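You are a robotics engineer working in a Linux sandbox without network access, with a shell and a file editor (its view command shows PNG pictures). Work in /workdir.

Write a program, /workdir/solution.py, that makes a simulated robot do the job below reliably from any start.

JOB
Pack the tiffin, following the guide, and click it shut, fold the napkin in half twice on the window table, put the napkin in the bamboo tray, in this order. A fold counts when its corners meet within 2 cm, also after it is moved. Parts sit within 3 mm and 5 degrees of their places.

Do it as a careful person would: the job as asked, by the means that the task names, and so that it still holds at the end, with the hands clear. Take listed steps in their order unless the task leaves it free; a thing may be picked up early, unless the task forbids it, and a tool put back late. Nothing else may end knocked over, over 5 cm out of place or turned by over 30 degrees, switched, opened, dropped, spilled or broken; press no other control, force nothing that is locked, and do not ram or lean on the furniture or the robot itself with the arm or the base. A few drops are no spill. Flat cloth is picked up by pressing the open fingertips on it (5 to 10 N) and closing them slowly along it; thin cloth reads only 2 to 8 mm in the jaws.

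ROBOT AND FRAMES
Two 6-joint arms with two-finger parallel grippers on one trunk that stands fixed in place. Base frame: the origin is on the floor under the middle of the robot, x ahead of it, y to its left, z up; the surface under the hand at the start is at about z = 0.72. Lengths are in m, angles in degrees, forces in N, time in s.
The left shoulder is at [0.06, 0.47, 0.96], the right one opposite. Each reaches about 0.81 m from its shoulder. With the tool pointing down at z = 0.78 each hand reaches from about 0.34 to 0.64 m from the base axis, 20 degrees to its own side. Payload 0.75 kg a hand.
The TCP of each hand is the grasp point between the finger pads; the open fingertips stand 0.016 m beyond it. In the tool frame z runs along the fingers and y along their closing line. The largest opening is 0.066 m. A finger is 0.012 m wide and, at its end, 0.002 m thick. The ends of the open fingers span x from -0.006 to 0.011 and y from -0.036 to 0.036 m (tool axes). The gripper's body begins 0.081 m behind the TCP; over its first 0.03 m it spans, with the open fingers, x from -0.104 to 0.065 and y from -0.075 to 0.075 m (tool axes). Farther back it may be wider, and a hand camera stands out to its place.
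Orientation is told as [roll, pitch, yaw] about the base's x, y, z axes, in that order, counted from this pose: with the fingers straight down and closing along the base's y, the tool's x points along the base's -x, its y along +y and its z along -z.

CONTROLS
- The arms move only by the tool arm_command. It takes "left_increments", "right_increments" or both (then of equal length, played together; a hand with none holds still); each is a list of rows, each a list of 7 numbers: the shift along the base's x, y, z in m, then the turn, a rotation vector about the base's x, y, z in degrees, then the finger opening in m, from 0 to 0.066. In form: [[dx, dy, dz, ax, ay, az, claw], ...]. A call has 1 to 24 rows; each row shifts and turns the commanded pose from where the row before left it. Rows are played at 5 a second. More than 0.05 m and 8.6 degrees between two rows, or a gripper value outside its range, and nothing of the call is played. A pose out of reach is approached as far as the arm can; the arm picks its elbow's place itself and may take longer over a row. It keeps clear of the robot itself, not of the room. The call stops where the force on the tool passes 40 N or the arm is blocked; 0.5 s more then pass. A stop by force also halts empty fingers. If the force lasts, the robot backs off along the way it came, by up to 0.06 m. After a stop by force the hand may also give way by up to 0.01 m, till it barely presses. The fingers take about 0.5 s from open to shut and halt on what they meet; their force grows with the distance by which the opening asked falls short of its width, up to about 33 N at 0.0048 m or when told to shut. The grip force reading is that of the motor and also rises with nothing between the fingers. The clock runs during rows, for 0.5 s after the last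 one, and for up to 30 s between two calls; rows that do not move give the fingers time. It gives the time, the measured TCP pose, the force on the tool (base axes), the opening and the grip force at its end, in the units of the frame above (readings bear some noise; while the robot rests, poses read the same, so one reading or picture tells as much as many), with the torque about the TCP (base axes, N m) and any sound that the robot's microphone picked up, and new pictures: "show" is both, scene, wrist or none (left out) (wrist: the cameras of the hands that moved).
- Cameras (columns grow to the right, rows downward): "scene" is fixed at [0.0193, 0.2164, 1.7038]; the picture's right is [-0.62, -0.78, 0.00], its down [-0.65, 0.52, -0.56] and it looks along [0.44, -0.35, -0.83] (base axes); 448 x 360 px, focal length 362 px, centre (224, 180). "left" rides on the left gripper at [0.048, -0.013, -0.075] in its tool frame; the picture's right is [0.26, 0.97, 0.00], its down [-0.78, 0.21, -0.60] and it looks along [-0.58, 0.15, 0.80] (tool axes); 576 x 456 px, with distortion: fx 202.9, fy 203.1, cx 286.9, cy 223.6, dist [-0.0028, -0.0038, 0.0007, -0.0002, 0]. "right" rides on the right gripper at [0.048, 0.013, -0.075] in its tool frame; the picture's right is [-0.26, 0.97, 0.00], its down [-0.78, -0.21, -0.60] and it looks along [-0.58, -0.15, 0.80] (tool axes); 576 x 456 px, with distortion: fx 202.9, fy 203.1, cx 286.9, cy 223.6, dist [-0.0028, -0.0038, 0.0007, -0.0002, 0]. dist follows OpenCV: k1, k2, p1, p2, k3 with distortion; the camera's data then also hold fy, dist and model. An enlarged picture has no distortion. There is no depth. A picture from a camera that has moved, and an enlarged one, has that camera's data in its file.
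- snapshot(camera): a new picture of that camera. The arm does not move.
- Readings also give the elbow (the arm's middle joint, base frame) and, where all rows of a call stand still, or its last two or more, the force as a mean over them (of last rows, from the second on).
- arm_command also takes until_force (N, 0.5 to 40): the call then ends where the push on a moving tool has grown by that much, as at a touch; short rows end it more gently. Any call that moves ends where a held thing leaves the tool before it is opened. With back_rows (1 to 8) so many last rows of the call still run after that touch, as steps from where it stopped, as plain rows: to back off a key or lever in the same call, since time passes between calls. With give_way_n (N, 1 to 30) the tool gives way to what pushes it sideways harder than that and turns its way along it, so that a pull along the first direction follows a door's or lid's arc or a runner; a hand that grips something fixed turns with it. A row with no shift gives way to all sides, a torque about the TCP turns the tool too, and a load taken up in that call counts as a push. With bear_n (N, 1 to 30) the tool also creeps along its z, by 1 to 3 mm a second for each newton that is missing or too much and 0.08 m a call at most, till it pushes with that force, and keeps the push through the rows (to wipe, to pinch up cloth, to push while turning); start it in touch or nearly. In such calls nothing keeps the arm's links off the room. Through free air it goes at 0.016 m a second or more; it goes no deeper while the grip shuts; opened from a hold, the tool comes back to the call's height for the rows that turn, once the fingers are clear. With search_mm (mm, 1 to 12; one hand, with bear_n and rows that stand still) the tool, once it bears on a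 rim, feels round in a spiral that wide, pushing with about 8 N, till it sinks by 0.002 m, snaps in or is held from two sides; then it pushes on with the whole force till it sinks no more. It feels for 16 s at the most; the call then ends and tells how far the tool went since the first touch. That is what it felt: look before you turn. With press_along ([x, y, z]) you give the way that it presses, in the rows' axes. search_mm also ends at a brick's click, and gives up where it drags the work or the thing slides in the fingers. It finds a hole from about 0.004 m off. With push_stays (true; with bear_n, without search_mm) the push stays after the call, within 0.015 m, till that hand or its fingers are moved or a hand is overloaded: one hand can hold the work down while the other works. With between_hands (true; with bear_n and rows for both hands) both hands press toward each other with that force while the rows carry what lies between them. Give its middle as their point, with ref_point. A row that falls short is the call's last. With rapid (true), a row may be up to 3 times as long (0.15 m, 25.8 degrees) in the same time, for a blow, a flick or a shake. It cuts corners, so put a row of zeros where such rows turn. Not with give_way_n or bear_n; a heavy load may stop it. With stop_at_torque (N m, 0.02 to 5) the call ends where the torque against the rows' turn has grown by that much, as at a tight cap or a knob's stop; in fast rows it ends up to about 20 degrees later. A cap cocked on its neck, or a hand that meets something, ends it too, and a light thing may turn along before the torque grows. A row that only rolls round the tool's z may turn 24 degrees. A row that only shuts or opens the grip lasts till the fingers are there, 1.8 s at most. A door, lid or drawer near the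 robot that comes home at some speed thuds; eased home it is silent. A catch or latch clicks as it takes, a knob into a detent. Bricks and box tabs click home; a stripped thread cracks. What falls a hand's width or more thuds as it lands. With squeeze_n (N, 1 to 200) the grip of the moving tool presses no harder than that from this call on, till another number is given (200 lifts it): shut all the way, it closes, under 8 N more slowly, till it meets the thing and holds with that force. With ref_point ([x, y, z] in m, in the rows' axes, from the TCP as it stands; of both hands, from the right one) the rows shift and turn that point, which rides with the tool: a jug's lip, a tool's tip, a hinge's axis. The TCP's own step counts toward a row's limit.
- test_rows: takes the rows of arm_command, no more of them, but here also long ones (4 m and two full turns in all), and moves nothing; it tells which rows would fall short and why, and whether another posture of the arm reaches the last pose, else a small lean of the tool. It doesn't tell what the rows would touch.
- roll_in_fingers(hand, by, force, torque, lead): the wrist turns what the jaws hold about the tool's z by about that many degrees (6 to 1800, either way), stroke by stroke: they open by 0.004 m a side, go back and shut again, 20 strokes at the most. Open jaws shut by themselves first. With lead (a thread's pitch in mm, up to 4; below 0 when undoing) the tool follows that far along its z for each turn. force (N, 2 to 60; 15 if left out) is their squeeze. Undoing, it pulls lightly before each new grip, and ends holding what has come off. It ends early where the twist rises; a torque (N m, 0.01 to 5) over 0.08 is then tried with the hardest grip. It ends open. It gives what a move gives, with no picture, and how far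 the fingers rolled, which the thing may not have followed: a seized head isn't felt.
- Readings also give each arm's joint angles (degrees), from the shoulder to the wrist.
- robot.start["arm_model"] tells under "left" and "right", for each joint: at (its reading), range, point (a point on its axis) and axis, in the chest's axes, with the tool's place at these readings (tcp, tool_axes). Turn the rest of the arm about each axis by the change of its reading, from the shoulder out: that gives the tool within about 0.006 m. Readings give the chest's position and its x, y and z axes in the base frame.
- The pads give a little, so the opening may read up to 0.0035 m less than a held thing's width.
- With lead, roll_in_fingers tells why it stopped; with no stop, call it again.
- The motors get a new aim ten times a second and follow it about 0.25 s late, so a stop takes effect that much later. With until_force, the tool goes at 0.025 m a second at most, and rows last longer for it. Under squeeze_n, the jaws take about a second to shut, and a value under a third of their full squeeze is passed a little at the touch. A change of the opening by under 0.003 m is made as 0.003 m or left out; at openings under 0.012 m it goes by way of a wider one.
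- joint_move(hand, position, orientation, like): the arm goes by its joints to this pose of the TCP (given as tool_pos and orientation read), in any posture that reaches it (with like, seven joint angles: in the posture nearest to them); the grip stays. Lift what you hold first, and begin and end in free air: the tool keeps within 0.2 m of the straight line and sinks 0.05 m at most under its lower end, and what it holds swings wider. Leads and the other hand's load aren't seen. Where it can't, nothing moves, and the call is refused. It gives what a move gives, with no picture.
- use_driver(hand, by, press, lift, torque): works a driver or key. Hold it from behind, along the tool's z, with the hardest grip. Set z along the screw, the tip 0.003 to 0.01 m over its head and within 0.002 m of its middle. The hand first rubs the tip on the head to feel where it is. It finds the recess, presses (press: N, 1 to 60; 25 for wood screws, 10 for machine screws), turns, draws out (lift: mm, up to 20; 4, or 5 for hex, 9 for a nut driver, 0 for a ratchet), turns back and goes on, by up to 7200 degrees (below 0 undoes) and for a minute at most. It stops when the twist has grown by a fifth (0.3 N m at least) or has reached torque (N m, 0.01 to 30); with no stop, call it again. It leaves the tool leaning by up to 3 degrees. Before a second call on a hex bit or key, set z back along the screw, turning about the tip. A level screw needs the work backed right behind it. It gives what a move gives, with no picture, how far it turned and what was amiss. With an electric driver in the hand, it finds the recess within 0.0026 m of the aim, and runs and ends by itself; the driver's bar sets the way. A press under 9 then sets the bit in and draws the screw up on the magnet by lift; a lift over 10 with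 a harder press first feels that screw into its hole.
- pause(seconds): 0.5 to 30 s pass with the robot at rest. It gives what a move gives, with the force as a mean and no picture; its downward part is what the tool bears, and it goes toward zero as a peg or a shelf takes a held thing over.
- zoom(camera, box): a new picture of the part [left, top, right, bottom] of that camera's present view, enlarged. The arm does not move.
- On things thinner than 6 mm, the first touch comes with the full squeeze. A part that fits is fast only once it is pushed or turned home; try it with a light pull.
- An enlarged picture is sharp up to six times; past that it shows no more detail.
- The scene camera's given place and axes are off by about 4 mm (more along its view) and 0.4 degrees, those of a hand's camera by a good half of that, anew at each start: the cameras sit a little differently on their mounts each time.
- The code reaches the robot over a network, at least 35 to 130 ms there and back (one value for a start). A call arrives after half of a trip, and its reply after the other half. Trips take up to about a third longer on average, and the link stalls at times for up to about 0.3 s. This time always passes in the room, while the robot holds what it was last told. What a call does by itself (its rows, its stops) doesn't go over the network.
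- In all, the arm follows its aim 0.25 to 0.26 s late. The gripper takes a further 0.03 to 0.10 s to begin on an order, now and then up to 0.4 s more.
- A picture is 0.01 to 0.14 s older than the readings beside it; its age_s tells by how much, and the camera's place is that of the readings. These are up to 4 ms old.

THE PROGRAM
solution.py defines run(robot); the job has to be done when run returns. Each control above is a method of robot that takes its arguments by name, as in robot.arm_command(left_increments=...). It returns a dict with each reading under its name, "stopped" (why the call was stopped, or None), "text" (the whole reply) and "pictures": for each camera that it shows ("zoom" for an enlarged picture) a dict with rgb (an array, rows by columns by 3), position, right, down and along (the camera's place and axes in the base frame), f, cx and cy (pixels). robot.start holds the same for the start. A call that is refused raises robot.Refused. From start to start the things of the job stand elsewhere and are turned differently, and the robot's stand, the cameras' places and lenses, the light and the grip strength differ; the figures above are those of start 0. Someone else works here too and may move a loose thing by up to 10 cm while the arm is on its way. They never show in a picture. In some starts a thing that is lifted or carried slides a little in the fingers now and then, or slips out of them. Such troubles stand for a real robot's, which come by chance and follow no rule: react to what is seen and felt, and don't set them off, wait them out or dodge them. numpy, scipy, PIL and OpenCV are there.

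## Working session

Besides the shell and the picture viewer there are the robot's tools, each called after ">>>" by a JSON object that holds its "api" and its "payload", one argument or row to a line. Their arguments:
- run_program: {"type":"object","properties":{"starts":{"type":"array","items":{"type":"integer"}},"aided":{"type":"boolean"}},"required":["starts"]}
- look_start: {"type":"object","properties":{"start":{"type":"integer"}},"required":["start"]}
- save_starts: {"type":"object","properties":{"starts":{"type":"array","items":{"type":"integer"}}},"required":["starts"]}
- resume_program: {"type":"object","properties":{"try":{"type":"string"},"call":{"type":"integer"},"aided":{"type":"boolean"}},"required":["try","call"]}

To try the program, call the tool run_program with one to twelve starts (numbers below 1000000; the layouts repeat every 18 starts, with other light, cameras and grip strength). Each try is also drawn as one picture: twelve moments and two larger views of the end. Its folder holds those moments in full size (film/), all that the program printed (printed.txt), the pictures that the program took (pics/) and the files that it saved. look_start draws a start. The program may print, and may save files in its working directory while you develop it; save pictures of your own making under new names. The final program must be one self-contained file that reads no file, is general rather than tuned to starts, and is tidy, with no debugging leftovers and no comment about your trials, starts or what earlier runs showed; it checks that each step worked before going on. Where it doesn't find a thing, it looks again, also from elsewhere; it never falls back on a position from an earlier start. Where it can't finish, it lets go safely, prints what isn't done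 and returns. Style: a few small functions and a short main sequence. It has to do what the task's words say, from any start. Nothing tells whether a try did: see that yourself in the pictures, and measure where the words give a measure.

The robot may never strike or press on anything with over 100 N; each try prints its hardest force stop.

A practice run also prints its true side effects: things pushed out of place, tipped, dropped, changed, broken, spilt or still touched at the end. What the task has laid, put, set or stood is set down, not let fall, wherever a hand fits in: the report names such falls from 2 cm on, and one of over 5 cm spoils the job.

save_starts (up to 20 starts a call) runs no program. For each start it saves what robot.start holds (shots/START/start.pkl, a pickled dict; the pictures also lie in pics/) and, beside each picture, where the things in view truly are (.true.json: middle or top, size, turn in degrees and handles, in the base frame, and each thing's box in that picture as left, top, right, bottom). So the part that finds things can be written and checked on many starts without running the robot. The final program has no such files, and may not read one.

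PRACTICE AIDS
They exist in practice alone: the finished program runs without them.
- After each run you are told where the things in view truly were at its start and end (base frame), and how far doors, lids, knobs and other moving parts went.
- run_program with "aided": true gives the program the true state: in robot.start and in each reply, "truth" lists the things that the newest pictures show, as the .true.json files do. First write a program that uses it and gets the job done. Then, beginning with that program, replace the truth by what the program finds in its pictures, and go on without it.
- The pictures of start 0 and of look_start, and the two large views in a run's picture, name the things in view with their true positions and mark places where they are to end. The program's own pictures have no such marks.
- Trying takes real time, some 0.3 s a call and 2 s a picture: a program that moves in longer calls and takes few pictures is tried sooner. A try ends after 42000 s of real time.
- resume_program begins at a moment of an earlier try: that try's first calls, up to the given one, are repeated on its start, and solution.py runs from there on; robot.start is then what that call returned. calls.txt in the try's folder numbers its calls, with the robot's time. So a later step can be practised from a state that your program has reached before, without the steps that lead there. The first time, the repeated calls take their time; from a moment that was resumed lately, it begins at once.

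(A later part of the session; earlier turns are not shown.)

View /workdir/v/a.png

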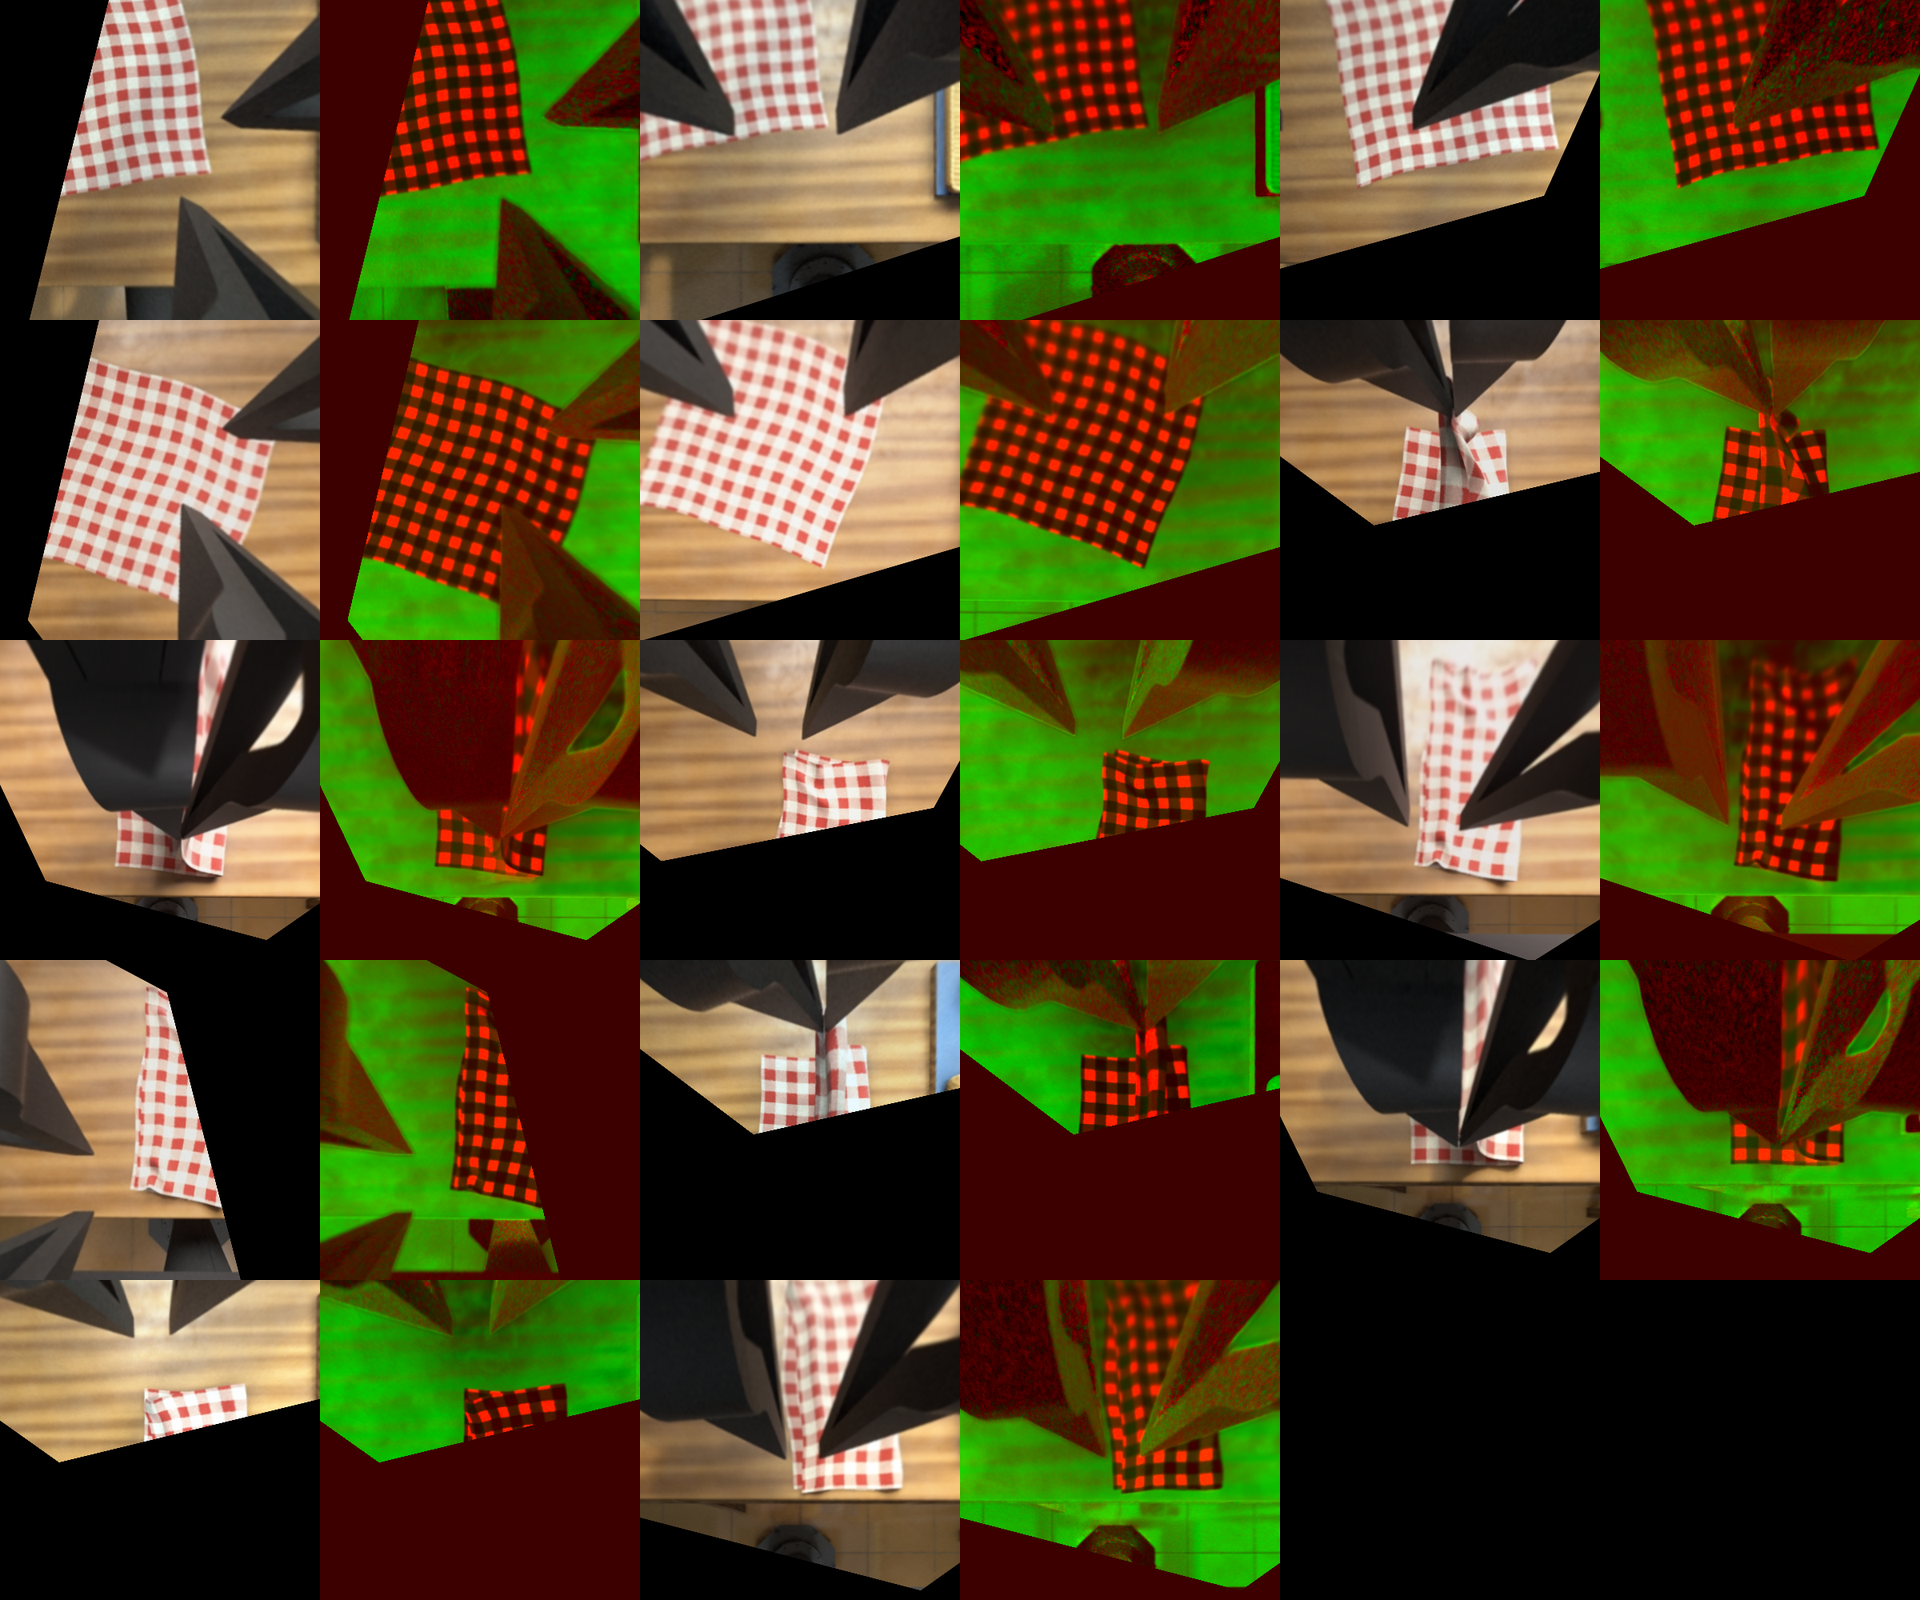

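```bash
cd /workdir
python3 - <<'E'
s=open('/workdir/src/20_arm.py').read()
a=s.index('    def reaching(');
s=s[:a]+'''    def reaching(self, tip, yaw, toward=None, least=0.0):
        """The pose with the fingertips at tip, leaning toward a bearing no more than the reach asks."""
        toward = bearing(tip - self.shoulder) if toward is None else toward
        for lean in np.arange(least, 1.0, 0.04):
            pos, rot = tip_pose(tip, hand_pose(yaw, lean, toward))
            q = self.posture(pos, rot, margin=0.06)
            if q is not None and q[2] > 0.55:
                break
        return pos, rot

    def rows(self, path):
        """Increments along a joint path, each joint led by its friction; and the last aim."""
        last, rows = self.q, []
        pos, rot, _ = self.forward(last + self.lead)
        for q in path:
            self.lead = np.clip(self.lead + 8 * (q - last), -self.FRICTION, self.FRICTION)
            p, r, _ = self.forward(q + self.lead)
            shift, spin = limited(p - pos, 0.049), limited(turn_between(rot, r), 0.148)
            rows.append([*shift, *np.degrees(spin), self.opening])
            last, pos, rot = q, pos + shift, turn(spin) @ rot
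        return rows, last + self.lead

    def follow(self, poses, **options):
        return follow({self: poses}, **options)

    def move(self, pos, rot=None, step=0.03, within=None, **options):
        """Go straight to a pose; with `within`, correct until the TCP is that near."""
        rot = self.rot if rot is None else rot
        self.follow(self.line(pos, rot, step), **options)
        for _ in range(6 if within else 0):
            if self.reply["stopped"] or np.linalg.norm(self.pos - pos) < within:
                break
            self.follow(self.line(pos, rot, step))
        return self.reply

    def grip(self, opening, rows=1, **options):
        """Take the fingers to an opening in so many rows."""
        start, self.opening = min(self.width, OPEN), opening
        return play({self: [[0] * 6 + [w] for w in np.linspace(start, opening, rows + 1)[1:]]}, **options)


def play(rows, **options):
    """Play the rows of one arm, or of both at once."""
    arms = list(rows)
    for first in range(0, len(rows[arms[0]]), 24):
        increments = {f"{arm.side}_increments": rows[arm][first:first + 24] for arm in arms}
        reply = arms[0].robot.arm_command(**increments, **options)
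        if reply["stopped"]:
            break
    for arm in arms:
        arm.read(reply)
    return reply


def follow(poses, **options):
    """Take one arm, or both in step, through closely spaced poses."""
    plans = {}
    for arm, way in poses.items():
        path = arm.trace(way)
        if path is None:
            raise Trouble(f"the {arm.side} arm cannot reach {np.round(way[-1][0], 3)}")
        plans[arm] = arm.rows(path)
    reply = play({arm: rows for arm, (rows, _) in plans.items()}, **options)
    for arm, (_, aim) in plans.items():
        arm.lead = np.clip(aim - arm.q, -1.3 * arm.FRICTION, 1.3 * arm.FRICTION) * (not reply["stopped"])
    return reply


def sweep(ways, step=0.02):
    """Take one arm, or both in step, through poses that may lie far apart."""
    last, poses = [(arm.pos, arm.rot) for arm in ways], {arm: [] for arm in ways}
    for goals in zip(*ways.values()):
        legs = [(pos, rot, goal[0] - pos, turn_between(rot, goal[1])) for (pos, rot), goal in zip(last, goals)]
        count = 1 + int(max(max(np.linalg.norm(shift) / step, np.linalg.norm(spin) / 0.11) for *_, shift, spin in legs))
        for arm, (pos, rot, shift, spin) in zip(ways, legs):
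            poses[arm] += [(pos + shift * k, turn(spin * k) @ rot) for k in np.arange(1, count + 1) / count]
        last = goals
    return follow(poses)
'''
s=s.replace('''    def trace(self''','''    @property
    def tip(self):
        """The middle between the fingertips."""
        return self.pos + self.rot @ TIP

    def trace(self''')
open('/workdir/src/20_arm.py','w').write(s)
s=open('/workdir/src/10_head.py').read()
s=s.replace("TIP = 0.016                                    # fingertips beyond the TCP","TIP = np.array([0.004, 0.0, 0.016])            # the fingertips' middle, in tool axes")
s=s.replace('''def at(point''','''def limited(vector, most):
    return vector * most / max(most, np.linalg.norm(vector))


def at(point''')
s+='''

def tip_pose(tip, rot):
    """The pose of the TCP that puts the fingertips at tip."""
    return tip - rot @ TIP, rot
'''
open('/workdir/src/10_head.py','w').write(s)
s=open('/workdir/src/30_view.py').read()
a=s.index('def look('); b=s.index('def sample(')
s=s[:a]+'''def look(arm):
    """A new view from a hand's camera."""
    return View(arm.robot.snapshot(camera=arm.side)["pictures"][arm.side], arm)


'''+s[b:]
open('/workdir/src/30_view.py','w').write(s)
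E
cat > src/70_napkin.py <<'E'


# ---------------------------------------------------------------- the napkin

NAPKIN = 0.26
INSET = 0.014                  # how far from a side edge a corner is pinched
BARE = 0.007                   # how far outside the cloth the shoving finger starts


def disc(radius):
    return cv2.getStructuringElement(cv2.MORPH_ELLIPSE, (2 * int(radius) + 1,) * 2)


class Cloth:
    """Where some views show the napkin, on a plan round a point."""

    def __init__(self, views, centre, half=0.16, z=TABLE_Z + 0.002):
        self.plan = Plan(centre[:2], half, 0.001)
        votes = sum(self.vote(view, z) for view in views)
        mask = cv2.morphologyEx(np.uint8(votes > 0), cv2.MORPH_OPEN, disc(2))
        self.mask = cv2.morphologyEx(mask, cv2.MORPH_CLOSE, disc(4)) > 0
        self.points = self.plan.xy[self.mask]
        rim = self.mask & (cv2.dilate(np.uint8((votes < 0) & ~self.mask), disc(1)) > 0)
        slope = np.stack(np.gradient(cv2.GaussianBlur(np.float32(self.mask), (0, 0), 3)), -1)
        self.rim, self.outward = self.plan.xy[rim], -unit(slope[rim] + 1e-9)

    def vote(self, view, z):
        """Above 0 for cloth (red checks, and what is not as yellow as wood beside them), below 0 for none."""
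        rgb, seen = self.plan.lay(view, view.rgb, z)
        red, green, blue = np.moveaxis(rgb, 2, 0)
        total = rgb.sum(2) + 20
        seen = (seen > 0.5) & (total > 0.3 * np.percentile(total, 95))
        yellow = (green - blue) / total
        checks = cv2.erode(np.uint8(seen & ((red - 2 * green + blue) / total > 0.1)), disc(2))
        if checks.sum() < 50:
            return -1.0 * seen
        near = cv2.dilate(checks, disc(26)) > 0
        pale = np.median(yellow[seen & (cv2.morphologyEx(checks, cv2.MORPH_CLOSE, disc(14)) > 0)])
        wood = np.float32(seen & (yellow > pale + 0.025))
        around = cv2.blur(yellow * wood, (61, 61)) / (cv2.blur(wood, (61, 61)) + 1e-6)
        cloth = near & (yellow < pale + np.maximum(0.025, 0.5 * (around - pale)))
        return seen * np.where(cloth | (checks > 0), 1.0, -0.9)

    def corner(self, guess, u, v, within=0.05):
        """The corner near a guess whose edges run inward along u and v; or None."""
        axes = np.array([u[:2], v[:2]])
        local = (self.points - guess[:2]) @ axes.T
        local = local[np.abs(local).max(1) < within]
        if len(local) < 300:
            return None
        rim, spot = (self.rim - guess[:2]) @ axes.T, local[local.sum(1).argmin()]
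        for reach in (0.03, 0.012):
            for k in (0, 1):
                along = rim[:, 1 - k] - spot[1 - k]
                on = (self.outward @ axes[k] < -0.8) & (np.abs(rim[:, k] - spot[k]) < reach) & (along > -0.01) & (along < 0.04)
                if on.sum() < 8:
                    return None
                nearest = np.argsort(along[on])[:22]
                spot[k] = np.median(rim[on, k][nearest])
        return at(guess[:2] + spot @ axes, TABLE_Z)

    def edge(self, point, inward, within=0.03):
        """Where the outermost layer begins, on a finger's way inward through a point."""
        offset = self.points - point[:2]
        along, across = offset @ inward[:2], offset @ np.cross(UP, inward)[:2]
        along = along[(np.abs(across) < 0.008) & (np.abs(along) < within)]
        return point + inward * np.percentile(along, 1) if len(along) > 50 else point

    def box(self):
        """The middle, the two sides and the turn (within 45 degrees) of the rectangle round it."""
        middle, sides, degrees = cv2.minAreaRect(np.float32(self.points))
        quarters = round(degrees / 90)
        return at(middle, TABLE_Z), np.array(sides[::-1] if quarters % 2 else sides), np.radians(degrees - 90 * quarters)


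def squeeze(hands, opening, force):
    """Press the fingertips down, then change the opening while each hand's inner finger stays put."""
    press = dict(bear_n=force, press_along=[0, 0, -1])
    play({arm: [[0] * 6 + [arm.opening]] * 6 for arm in hands}, **press)
    rows = {}
    for arm, inward in hands.items():
        shift = inward * (arm.opening - opening) / 16
        rows[arm] = [[*shift, 0, 0, 0, w] for w in np.linspace(arm.opening, opening, 9)[1:]] + [[0] * 6 + [opening]] * 3
        arm.opening = opening
    play(rows, **press)


def pinch(arm, edge, inward, yaw, depth):
    """Take all layers at an edge: one finger pins them, the other shoves them up against it."""
    arm.opening = depth + BARE
    middle = edge + inward * (depth - arm.opening / 2)
    across = np.cross(UP, inward)
    pos, rot = arm.reaching(middle, yaw, bearing(across * (across @ (middle - arm.shoulder))))
    arm.move(pos + 0.012 * UP, rot, step=0.02, within=0.002)
    squeeze({arm: inward}, 0.0, 7)
    held = arm.width
    arm.move(arm.pos + 0.012 * UP, rot, within=0.005)
    print("pinch", arm.side, held, arm.width, arm.tip.round(3))
    return arm.width


def pinch_corner(arm, guess, u, v, yaw, depth):
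    """Pinch the corner near a guess, whose edges run inward along u and v, closing along u."""
    arm.opening = depth + BARE
    pos, rot = arm.reaching(guess + u * depth / 2 + v * INSET + 0.07 * UP, yaw)
    arm.move(pos - 0.015 * rot[:, 0], rot)
    cloth = Cloth([look(arm)], guess)
    corner = cloth.corner(guess, u, v)
    print("corner", arm.side, guess.round(3), corner)
    if corner is None:
        raise Trouble("a corner of the napkin is not where it was")
    return pinch(arm, cloth.edge(corner + v * INSET, u), u, yaw, depth)


def fold(left, right, pose, bottom, back, depth, span):
    """Lay the hanging napkin down from `bottom` along `back`, and bring the held corners onto the lower ones.

    pose(arm, tip, turned) gives a hand's pose; the left hand is on the left of `back`.
    """
    side = {left: np.cross(UP, back), right: np.cross(back, UP)}
    hanging = NAPKIN - depth

    def carry(*places, step=0.02):
        sweep({arm: [pose(arm, bottom + back * along + side[arm] * span / 2 + UP * height) for along, height in places]
               for arm in side}, step)

    carry((-0.02, hanging + 0.015), (0.02, hanging - 0.012), (0.08, hanging - 0.07), (0.16, hanging - 0.13))
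    carry((0.125, hanging - 0.135), (0.075, 0.06))
    corners = []
    for arm in side:
        guess = bottom + side[arm] * (span / 2 + INSET)
        corners.append(Cloth([look(arm)], guess).corner(guess, back, -side[arm]))
        print("lower", arm.side, guess.round(3), corners[-1])
    if any(corner is None for corner in corners):
        raise Trouble("the napkin's lower corners are not in sight")
    bottom, across = np.mean(corners, 0), unit(corners[0] - corners[1])
    back, side = np.cross(across, UP), {left: across, right: -across}
    carry((depth + 0.012, 0.028), (depth, 0.012), step=0.012)
    carry((depth, 0.01))
    squeeze({arm: back for arm in side}, depth + BARE, 3)
    sweep({arm: [(arm.pos + 0.03 * UP, arm.rot), (arm.pos + 0.1 * UP + 0.02 * side[arm], arm.rot)] for arm in side})
    return corners


def second_fold(left, right, corners, place):
    """Fold the half napkin, whose near end has these corners, from a place on the table's near side."""
    v = unit(corners[0] - corners[1])
    u, depth = np.cross(v, UP), 0.03
    yaw = {left: np.pi / 2, right: -np.pi / 2}
    right.move(*right.reaching(corners[1] - 0.09 * v + 0.03 * u + 0.12 * UP, yaw[right] + bearing(u), -yaw[right], 0.2))
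    pinch_corner(left, corners[0], u, -v, yaw[left] + bearing(u), depth)
    left.move(*tip_pose(left.tip, hand_pose(yaw[left] + bearing(u), 0.52, bearing(-v))))
    pinch_corner(right, corners[1], u, v, yaw[right] + bearing(u), depth)
    span = gap(left.tip, right.tip) - 0.002

    def pose(arm, tip):
        return arm.reaching(tip, yaw[arm], -yaw[arm], 0.32)

    middle = at(left.tip + right.tip, 0) / 2
    sweep({arm: [pose(arm, at(middle + v * sign * span / 2 + u * ahead, TABLE_Z + height)) for ahead, height in ((0.015, 0.07), (0.04, 0.18))]
           for arm, sign in ((left, 1), (right, -1))})
    return fold(left, right, pose, place, heading(0), depth, span)
E
python3 - <<'E'
s=open('/workdir/t_common.py').read()
s+='''
def P(x,y,z): return np.array([x,y,z],float)
X,Y=P(1,0,0),P(0,1,0)
def shot(d,tag,pic=True):
    if pic: d.scene(P(.38,-.05,.75),.25)
    nap(d,tag); print('     L',(d.L.tip*1e3).round(),d.L.width,'R',(d.R.tip*1e3).round(),d.R.width,d.L.reply['stopped'] or d.R.reply['stopped'] or '')
def hook(d):
    def look(arm):
        v=d.look(arm); nap(d); return v
    globals()['look']=look
'''
s=s.replace("np.set_printoptions(suppress=True,precision=2","np.set_printoptions(suppress=True,precision=3")
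open('/workdir/t_common.py','w').write(s)
E
cat > t4.py <<'E'
def run(robot):
    d=Dev(robot,'/workdir/data/s17.pkl'); L,R=d.L,d.R; L.opening=R.opening=.03; hook(d)
    try:
        c=corners(d); nap(d)
        k=second_fold(L,R,[P(.248,.098,TABLE_Z),P(.24,-.03,TABLE_Z)],P(.26,.005,TABLE_Z)); look(L); look(R); shot(d,'fold2')
    finally: d.save()
E
cat t_common.py t4.py > t.py; ./build.sh t.py
cat > a.py <<'E'
exec(open('off.py').read())
V=[]
for f,s,tags in (('data/s12.pkl',14,('left','corner')),('data/s17.pkl',0,('left','over','done','half')),('data/s15.pkl',14,('',))):
    d=load(f,s); V+=[v for v in d.views if v.tag in tags]
V=V[1:6:2]+V[7:11:2]+V[11:16]+V[-6:-4]+V[-2:]
ims=[]
def showcloth(v,c,half=.16,pts=()):
    C=Cloth([v],c,half); im=ortho(v,c,half,z=.722,cell=.001)[::-1,::-1].copy()
    im[~C.mask]//=2
    for p in C.rim: u=np.int32(np.round((p-C.plan.xy[0,0])/.001)); im[u[0],u[1]]=(0,255,255)
    for p in pts:
        if p is not None: u=(p[:2]-C.plan.xy[0,0])/.001; cv2.circle(im,(int(round(u[1])),int(round(u[0]))),3,(0,0,255),-1)
    return im[::-1,::-1].copy()
for v in V:
    c=v.tcp[:2]*.5+np.array([.4,.05])*.5; C=Cloth([v],c,.2); pts=[]
    for o in v.truth:
        if o['name']=='napkin':
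            for p in np.array(o['own_corners']):
                s=np.sign(np.array(o['centre'])-p); pts.append(C.corner(p,X*s[0],Y*s[1]))
    ims.append(showcloth(v,c,.2,pts))
mont(ims,cols=5,w=380)
E
sed -n '/^def showcloth/,/return im/p' a.py >> off.py; python3 a.py
```

```text
(no output)
```

View /workdir/v/a.png

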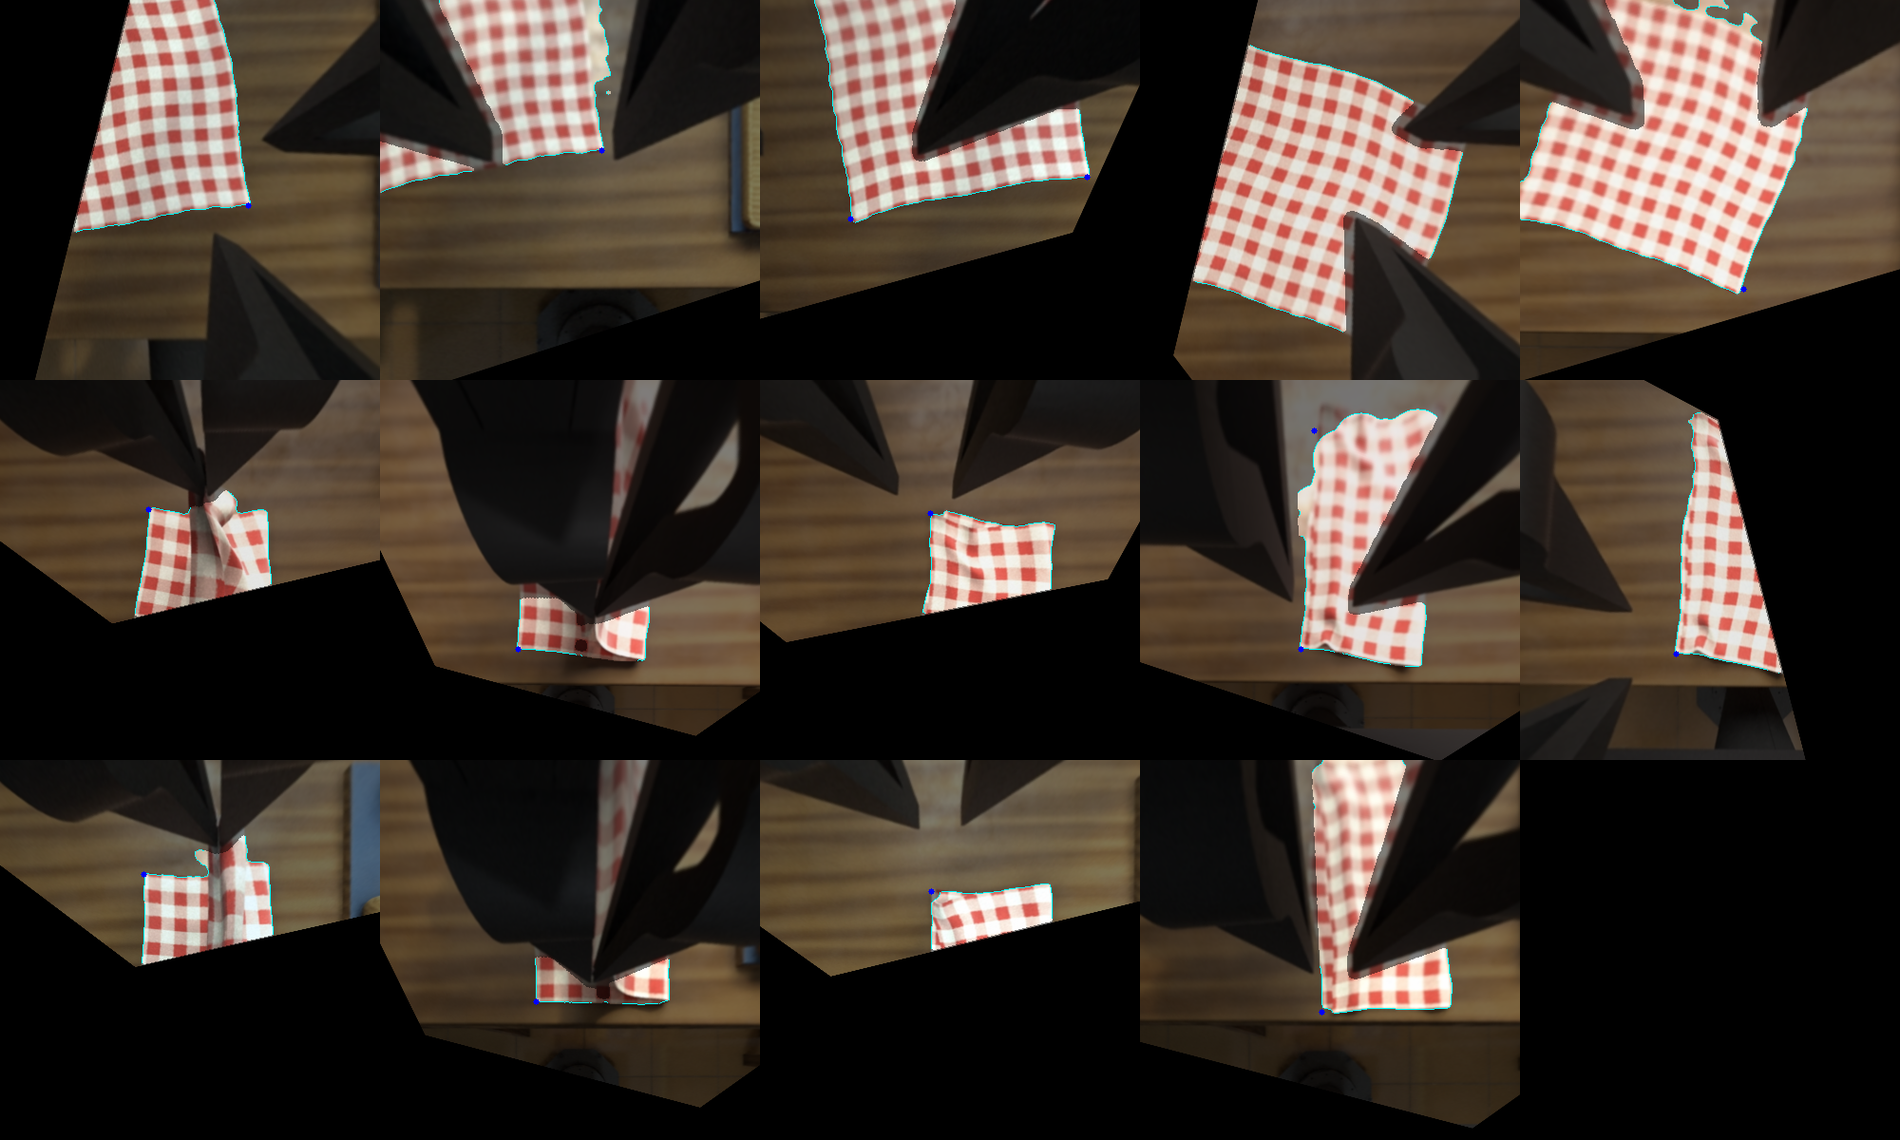

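```bash
cd /workdir && ls && cat build.sh && wc -l src/*.py && cat src/10_head.py src/20_arm.py
```

```text
T0.pkl
__pycache__
a.py
an1.py
an2.py
an3.py
an4.py
an5.py
an6.py
an7.py
an8.py
build.sh
data
dev.py
dry.py
fit0.pkl
fit0.py
head0.py
kin.py
lib.py
mont.py
off.py
pics
plot.py
runs
shots
solution.py
src
start0
t.py
t1.py
t2.py
t3.py
t4.py
t_collect.py
t_common.py
t_nap.py
v
#!/bin/bash
# usage: build.sh [tail]   (default: src/90_main.py)
cd /workdir; cat src/[1-8]*.py > lib.py; cat lib.py ${1:-src/90_main.py} > solution.py; python3 -m py_compile solution.py
   68 src/10_head.py
  177 src/20_arm.py
  131 src/30_view.py
   93 src/40_calib.py
   73 src/50_things.py
  162 src/70_napkin.py
  704 total
"""Pack the tiffin, fold the napkin twice and lay it in the bamboo tray."""
import cv2
import numpy as np
from scipy.ndimage import map_coordinates
from scipy.optimize import least_squares
from scipy.spatial.transform import Rotation

TABLE_Z, BOARD_Z = 0.720, 0.729
BOARD_HALF = np.array([0.165, 0.300])
OPEN = 0.066
TIP = np.array([0.004, 0.0, 0.016])            # the fingertips' middle, in tool axes
UP = np.array([0.0, 0.0, 1.0])
DOWN_POSE = np.diag([-1.0, 1.0, -1.0])


class Trouble(Exception):
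    """A step that cannot be finished."""


# ---------------------------------------------------------------- geometry

def turn(vector):
    return Rotation.from_rotvec(vector).as_matrix()


def turn_between(a, b):
    """The rotation vector, in base axes, that takes orientation a to b."""
    return Rotation.from_matrix(b @ a.T).as_rotvec()


def heading(angle):
    return np.array([np.cos(angle), np.sin(angle), 0.0])


def bearing(vector):
    return np.arctan2(vector[1], vector[0])


def wrap(angle, period=2 * np.pi):
    return (angle + period / 2) % period - period / 2


def unit(v):
    return v / np.linalg.norm(v, axis=-1, keepdims=True)


def limited(vector, most):
    return vector * most / max(most, np.linalg.norm(vector))


def at(point, z):
    return np.array([point[0], point[1], z])


def gap(a, b):
    """The distance between two points on the plan."""
    return float(np.hypot(a[0] - b[0], a[1] - b[1]))


def hand_pose(yaw, lean=0.0, toward=0.0):
    """Fingers down, turned by yaw; their tips then swung by lean toward a bearing."""
    return turn(lean * np.cross(heading(toward), UP)) @ turn(yaw * UP) @ DOWN_POSE



def tip_pose(tip, rot):
    """The pose of the TCP that puts the fingertips at tip."""
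    return tip - rot @ TIP, rot

# ---------------------------------------------------------------- arms

class Arm:
    """One arm. Poses are true ones: the readings corrected by the calibrated joint offsets."""
    JOINTS = [0, 1, 3, 4, 5, 6]
    FRICTION = np.radians([0.27, 0.60, 0.42, 0.12, 0.18, 0.22])   # command lead that starts a joint

    def __init__(self, robot, side):
        self.robot, self.side = robot, side
        model, chest = robot.start["arm_model"][side], np.array(robot.start["chest position"])
        self.zero = np.radians(model["at"])[self.JOINTS]
        self.limits = np.radians(model["range"])[self.JOINTS]
        self.points = np.array(model["point"])[self.JOINTS] + chest
        self.axes = unit(np.array(model["axis"])[self.JOINTS])
        self.tcp = np.array(model["tcp"]) + chest
        self.tool = Rotation.from_matrix(np.transpose(model["tool_axes"])).as_matrix()
        self.shoulder = self.points[1]
        self.offsets, self.mount, self.lead = np.zeros(6), np.zeros(6), np.zeros(6)
        self.opening = OPEN
        self.read(robot.start)

    def forward(self, q):
        """Tool position, orientation and Jacobian at joint angles q."""
        rot, shift, axes, points = np.eye(3), np.zeros(3), [], []
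        for axis, point, step in zip(self.axes, self.points, turn(self.axes * (q - self.zero)[:, None])):
            axes.append(rot @ axis)
            points.append(rot @ point + shift)
            shift, rot = rot @ (point - step @ point) + shift, rot @ step
        pos = rot @ self.tcp + shift
        return pos, rot @ self.tool, np.hstack([np.cross(axes, pos - points), axes]).T

    def inverse(self, pos, rot, q):
        for _ in range(30):
            p, r, jac = self.forward(q)
            error = np.r_[pos - p, turn_between(r, rot)]
            if np.abs(error).max() < 2e-5:
                return q
            step = np.linalg.solve(jac.T @ jac + 1e-5 * np.eye(6), jac.T @ error)
            q = q + step / max(1.0, np.abs(step).max() / 0.4)
        return None

    def read(self, reply):
        self.reply = reply
        rot = Rotation.from_euler("xyz", reply[f"{self.side}_orientation"], degrees=True).as_matrix()
        q = np.radians(reply[f"{self.side}_joint angles"])[self.JOINTS]
        pos, model_rot, jac = self.forward(q)
        error = np.r_[reply[f"{self.side}_tool_pos"] - pos, turn_between(model_rot, rot @ DOWN_POSE)]
        weight = np.array([1, 1, 1, 0.1, 0.1, 0.1])
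        self.q = q + np.linalg.lstsq(np.vstack([jac * weight[:, None], 0.1 * np.eye(6)]),
                                     np.r_[error * weight, np.zeros(6)], rcond=None)[0]
        self.width = reply[f"{self.side}_width"]
        self.force = np.array(reply[f"{self.side}_ft_force"])

    @property
    def pos(self):
        return self.forward(self.q + self.offsets)[0]

    @property
    def rot(self):
        return self.forward(self.q + self.offsets)[1]

    @property
    def tip(self):
        """The middle between the fingertips."""
        return self.pos + self.rot @ TIP

    def trace(self, poses, q=None):
        """Joint readings along a list of poses, or None if the arm cannot follow them."""
        path = [(self.q if q is None else q) + self.offsets]
        for pos, rot in poses:
            path.append(self.inverse(pos, rot, path[-1]))
            if path[-1] is None or (np.abs(path[-1] - self.limits.T) < 0.03).any():
                return None
        return np.array(path[1:]) - self.offsets

    def line(self, pos, rot, step=0.03):
        """Poses on the straight way from here to a pose; the wrist rolls the way that its range allows."""
        p, r = self.pos, self.rot
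        goal = self.posture(pos, rot)
        roll = 0.0 if goal is None else (goal - self.q - self.offsets)[5] * (self.axes[5] @ self.tool[:, 2])
        spin = turn_between(r @ turn(roll * UP), rot)
        angle = np.linalg.norm(spin + roll * r[:, 2]) if abs(roll) < 0.3 else np.linalg.norm(spin) + abs(roll)
        count = int(max(np.linalg.norm(pos - p) / step, angle / np.radians(7))) + 1
        return [(p + (pos - p) * k, turn(spin * k) @ r @ turn(roll * k * UP)) for k in np.arange(1, count + 1) / count]

    def posture(self, pos, rot, margin=0.03):
        """The joint angles, elbow up, that reach a pose with this much to spare; or None."""
        q = np.array([0.0, 0.3, 1.5, 0.0, 1.2, 0.0])
        q[0] = self.axes[0, 2] * bearing(pos - 0.2 * rot[:, 2] - self.shoulder)
        _, near, jac = self.forward(q)
        q[5] = turn_between(near, rot) @ jac[3:, 5]
        q = self.inverse(pos, rot, q)
        if q is None:
            return None
        q[5] = wrap(q[5])
        inside = (q > self.limits[:, 0] + margin).all() and (q < self.limits[:, 1] - margin).all()
        return q if inside else None

    def reaching(self, tip, yaw, toward=None, least=0.0):
        """The pose with the fingertips at tip, leaning toward a bearing no more than the reach asks."""
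        toward = bearing(tip - self.shoulder) if toward is None else toward
        for lean in np.arange(least, 1.0, 0.04):
            pos, rot = tip_pose(tip, hand_pose(yaw, lean, toward))
            q = self.posture(pos, rot, margin=0.06)
            if q is not None and q[2] > 0.55:
                break
        return pos, rot

    def rows(self, path):
        """Increments along a joint path, each joint led by its friction; and the last aim."""
        last, rows = self.q, []
        pos, rot, _ = self.forward(last + self.lead)
        for q in path:
            self.lead = np.clip(self.lead + 8 * (q - last), -self.FRICTION, self.FRICTION)
            p, r, _ = self.forward(q + self.lead)
            shift, spin = limited(p - pos, 0.049), limited(turn_between(rot, r), 0.148)
            rows.append([*shift, *np.degrees(spin), self.opening])
            last, pos, rot = q, pos + shift, turn(spin) @ rot
        return rows, last + self.lead

    def follow(self, poses, **options):
        return follow({self: poses}, **options)

    def move(self, pos, rot=None, step=0.03, within=None, **options):
        """Go straight to a pose; with `within`, correct until the TCP is that near."""
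        rot = self.rot if rot is None else rot
        self.follow(self.line(pos, rot, step), **options)
        for _ in range(6 if within else 0):
            if self.reply["stopped"] or np.linalg.norm(self.pos - pos) < within:
                break
            self.follow(self.line(pos, rot, step))
        return self.reply

    def grip(self, opening, rows=1, **options):
        """Take the fingers to an opening in so many rows."""
        start, self.opening = min(self.width, OPEN), opening
        return play({self: [[0] * 6 + [w] for w in np.linspace(start, opening, rows + 1)[1:]]}, **options)


def play(rows, **options):
    """Play the rows of one arm, or of both at once."""
    arms = list(rows)
    for first in range(0, len(rows[arms[0]]), 24):
        increments = {f"{arm.side}_increments": rows[arm][first:first + 24] for arm in arms}
        reply = arms[0].robot.arm_command(**increments, **options)
        if reply["stopped"]:
            break
    for arm in arms:
        arm.read(reply)
    return reply


def follow(poses, **options):
    """Take one arm, or both in step, through closely spaced poses."""
    plans = {}
    for arm, way in poses.items():
        path = arm.trace(way)
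        if path is None:
            raise Trouble(f"the {arm.side} arm cannot reach {np.round(way[-1][0], 3)}")
        plans[arm] = arm.rows(path)
    reply = play({arm: rows for arm, (rows, _) in plans.items()}, **options)
    for arm, (_, aim) in plans.items():
        arm.lead = np.clip(aim - arm.q, -1.3 * arm.FRICTION, 1.3 * arm.FRICTION) * (not reply["stopped"])
    return reply


def sweep(ways, step=0.02):
    """Take one arm, or both in step, through poses that may lie far apart."""
    last, poses = [(arm.pos, arm.rot) for arm in ways], {arm: [] for arm in ways}
    for goals in zip(*ways.values()):
        legs = [(pos, rot, goal[0] - pos, turn_between(rot, goal[1])) for (pos, rot), goal in zip(last, goals)]
        count = 1 + int(max(max(np.linalg.norm(shift) / step, np.linalg.norm(spin) / 0.11) for *_, shift, spin in legs))
        for arm, (pos, rot, shift, spin) in zip(ways, legs):
            poses[arm] += [(pos + shift * k, turn(spin * k) @ rot) for k in np.arange(1, count + 1) / count]
        last = goals
    return follow(poses)
```

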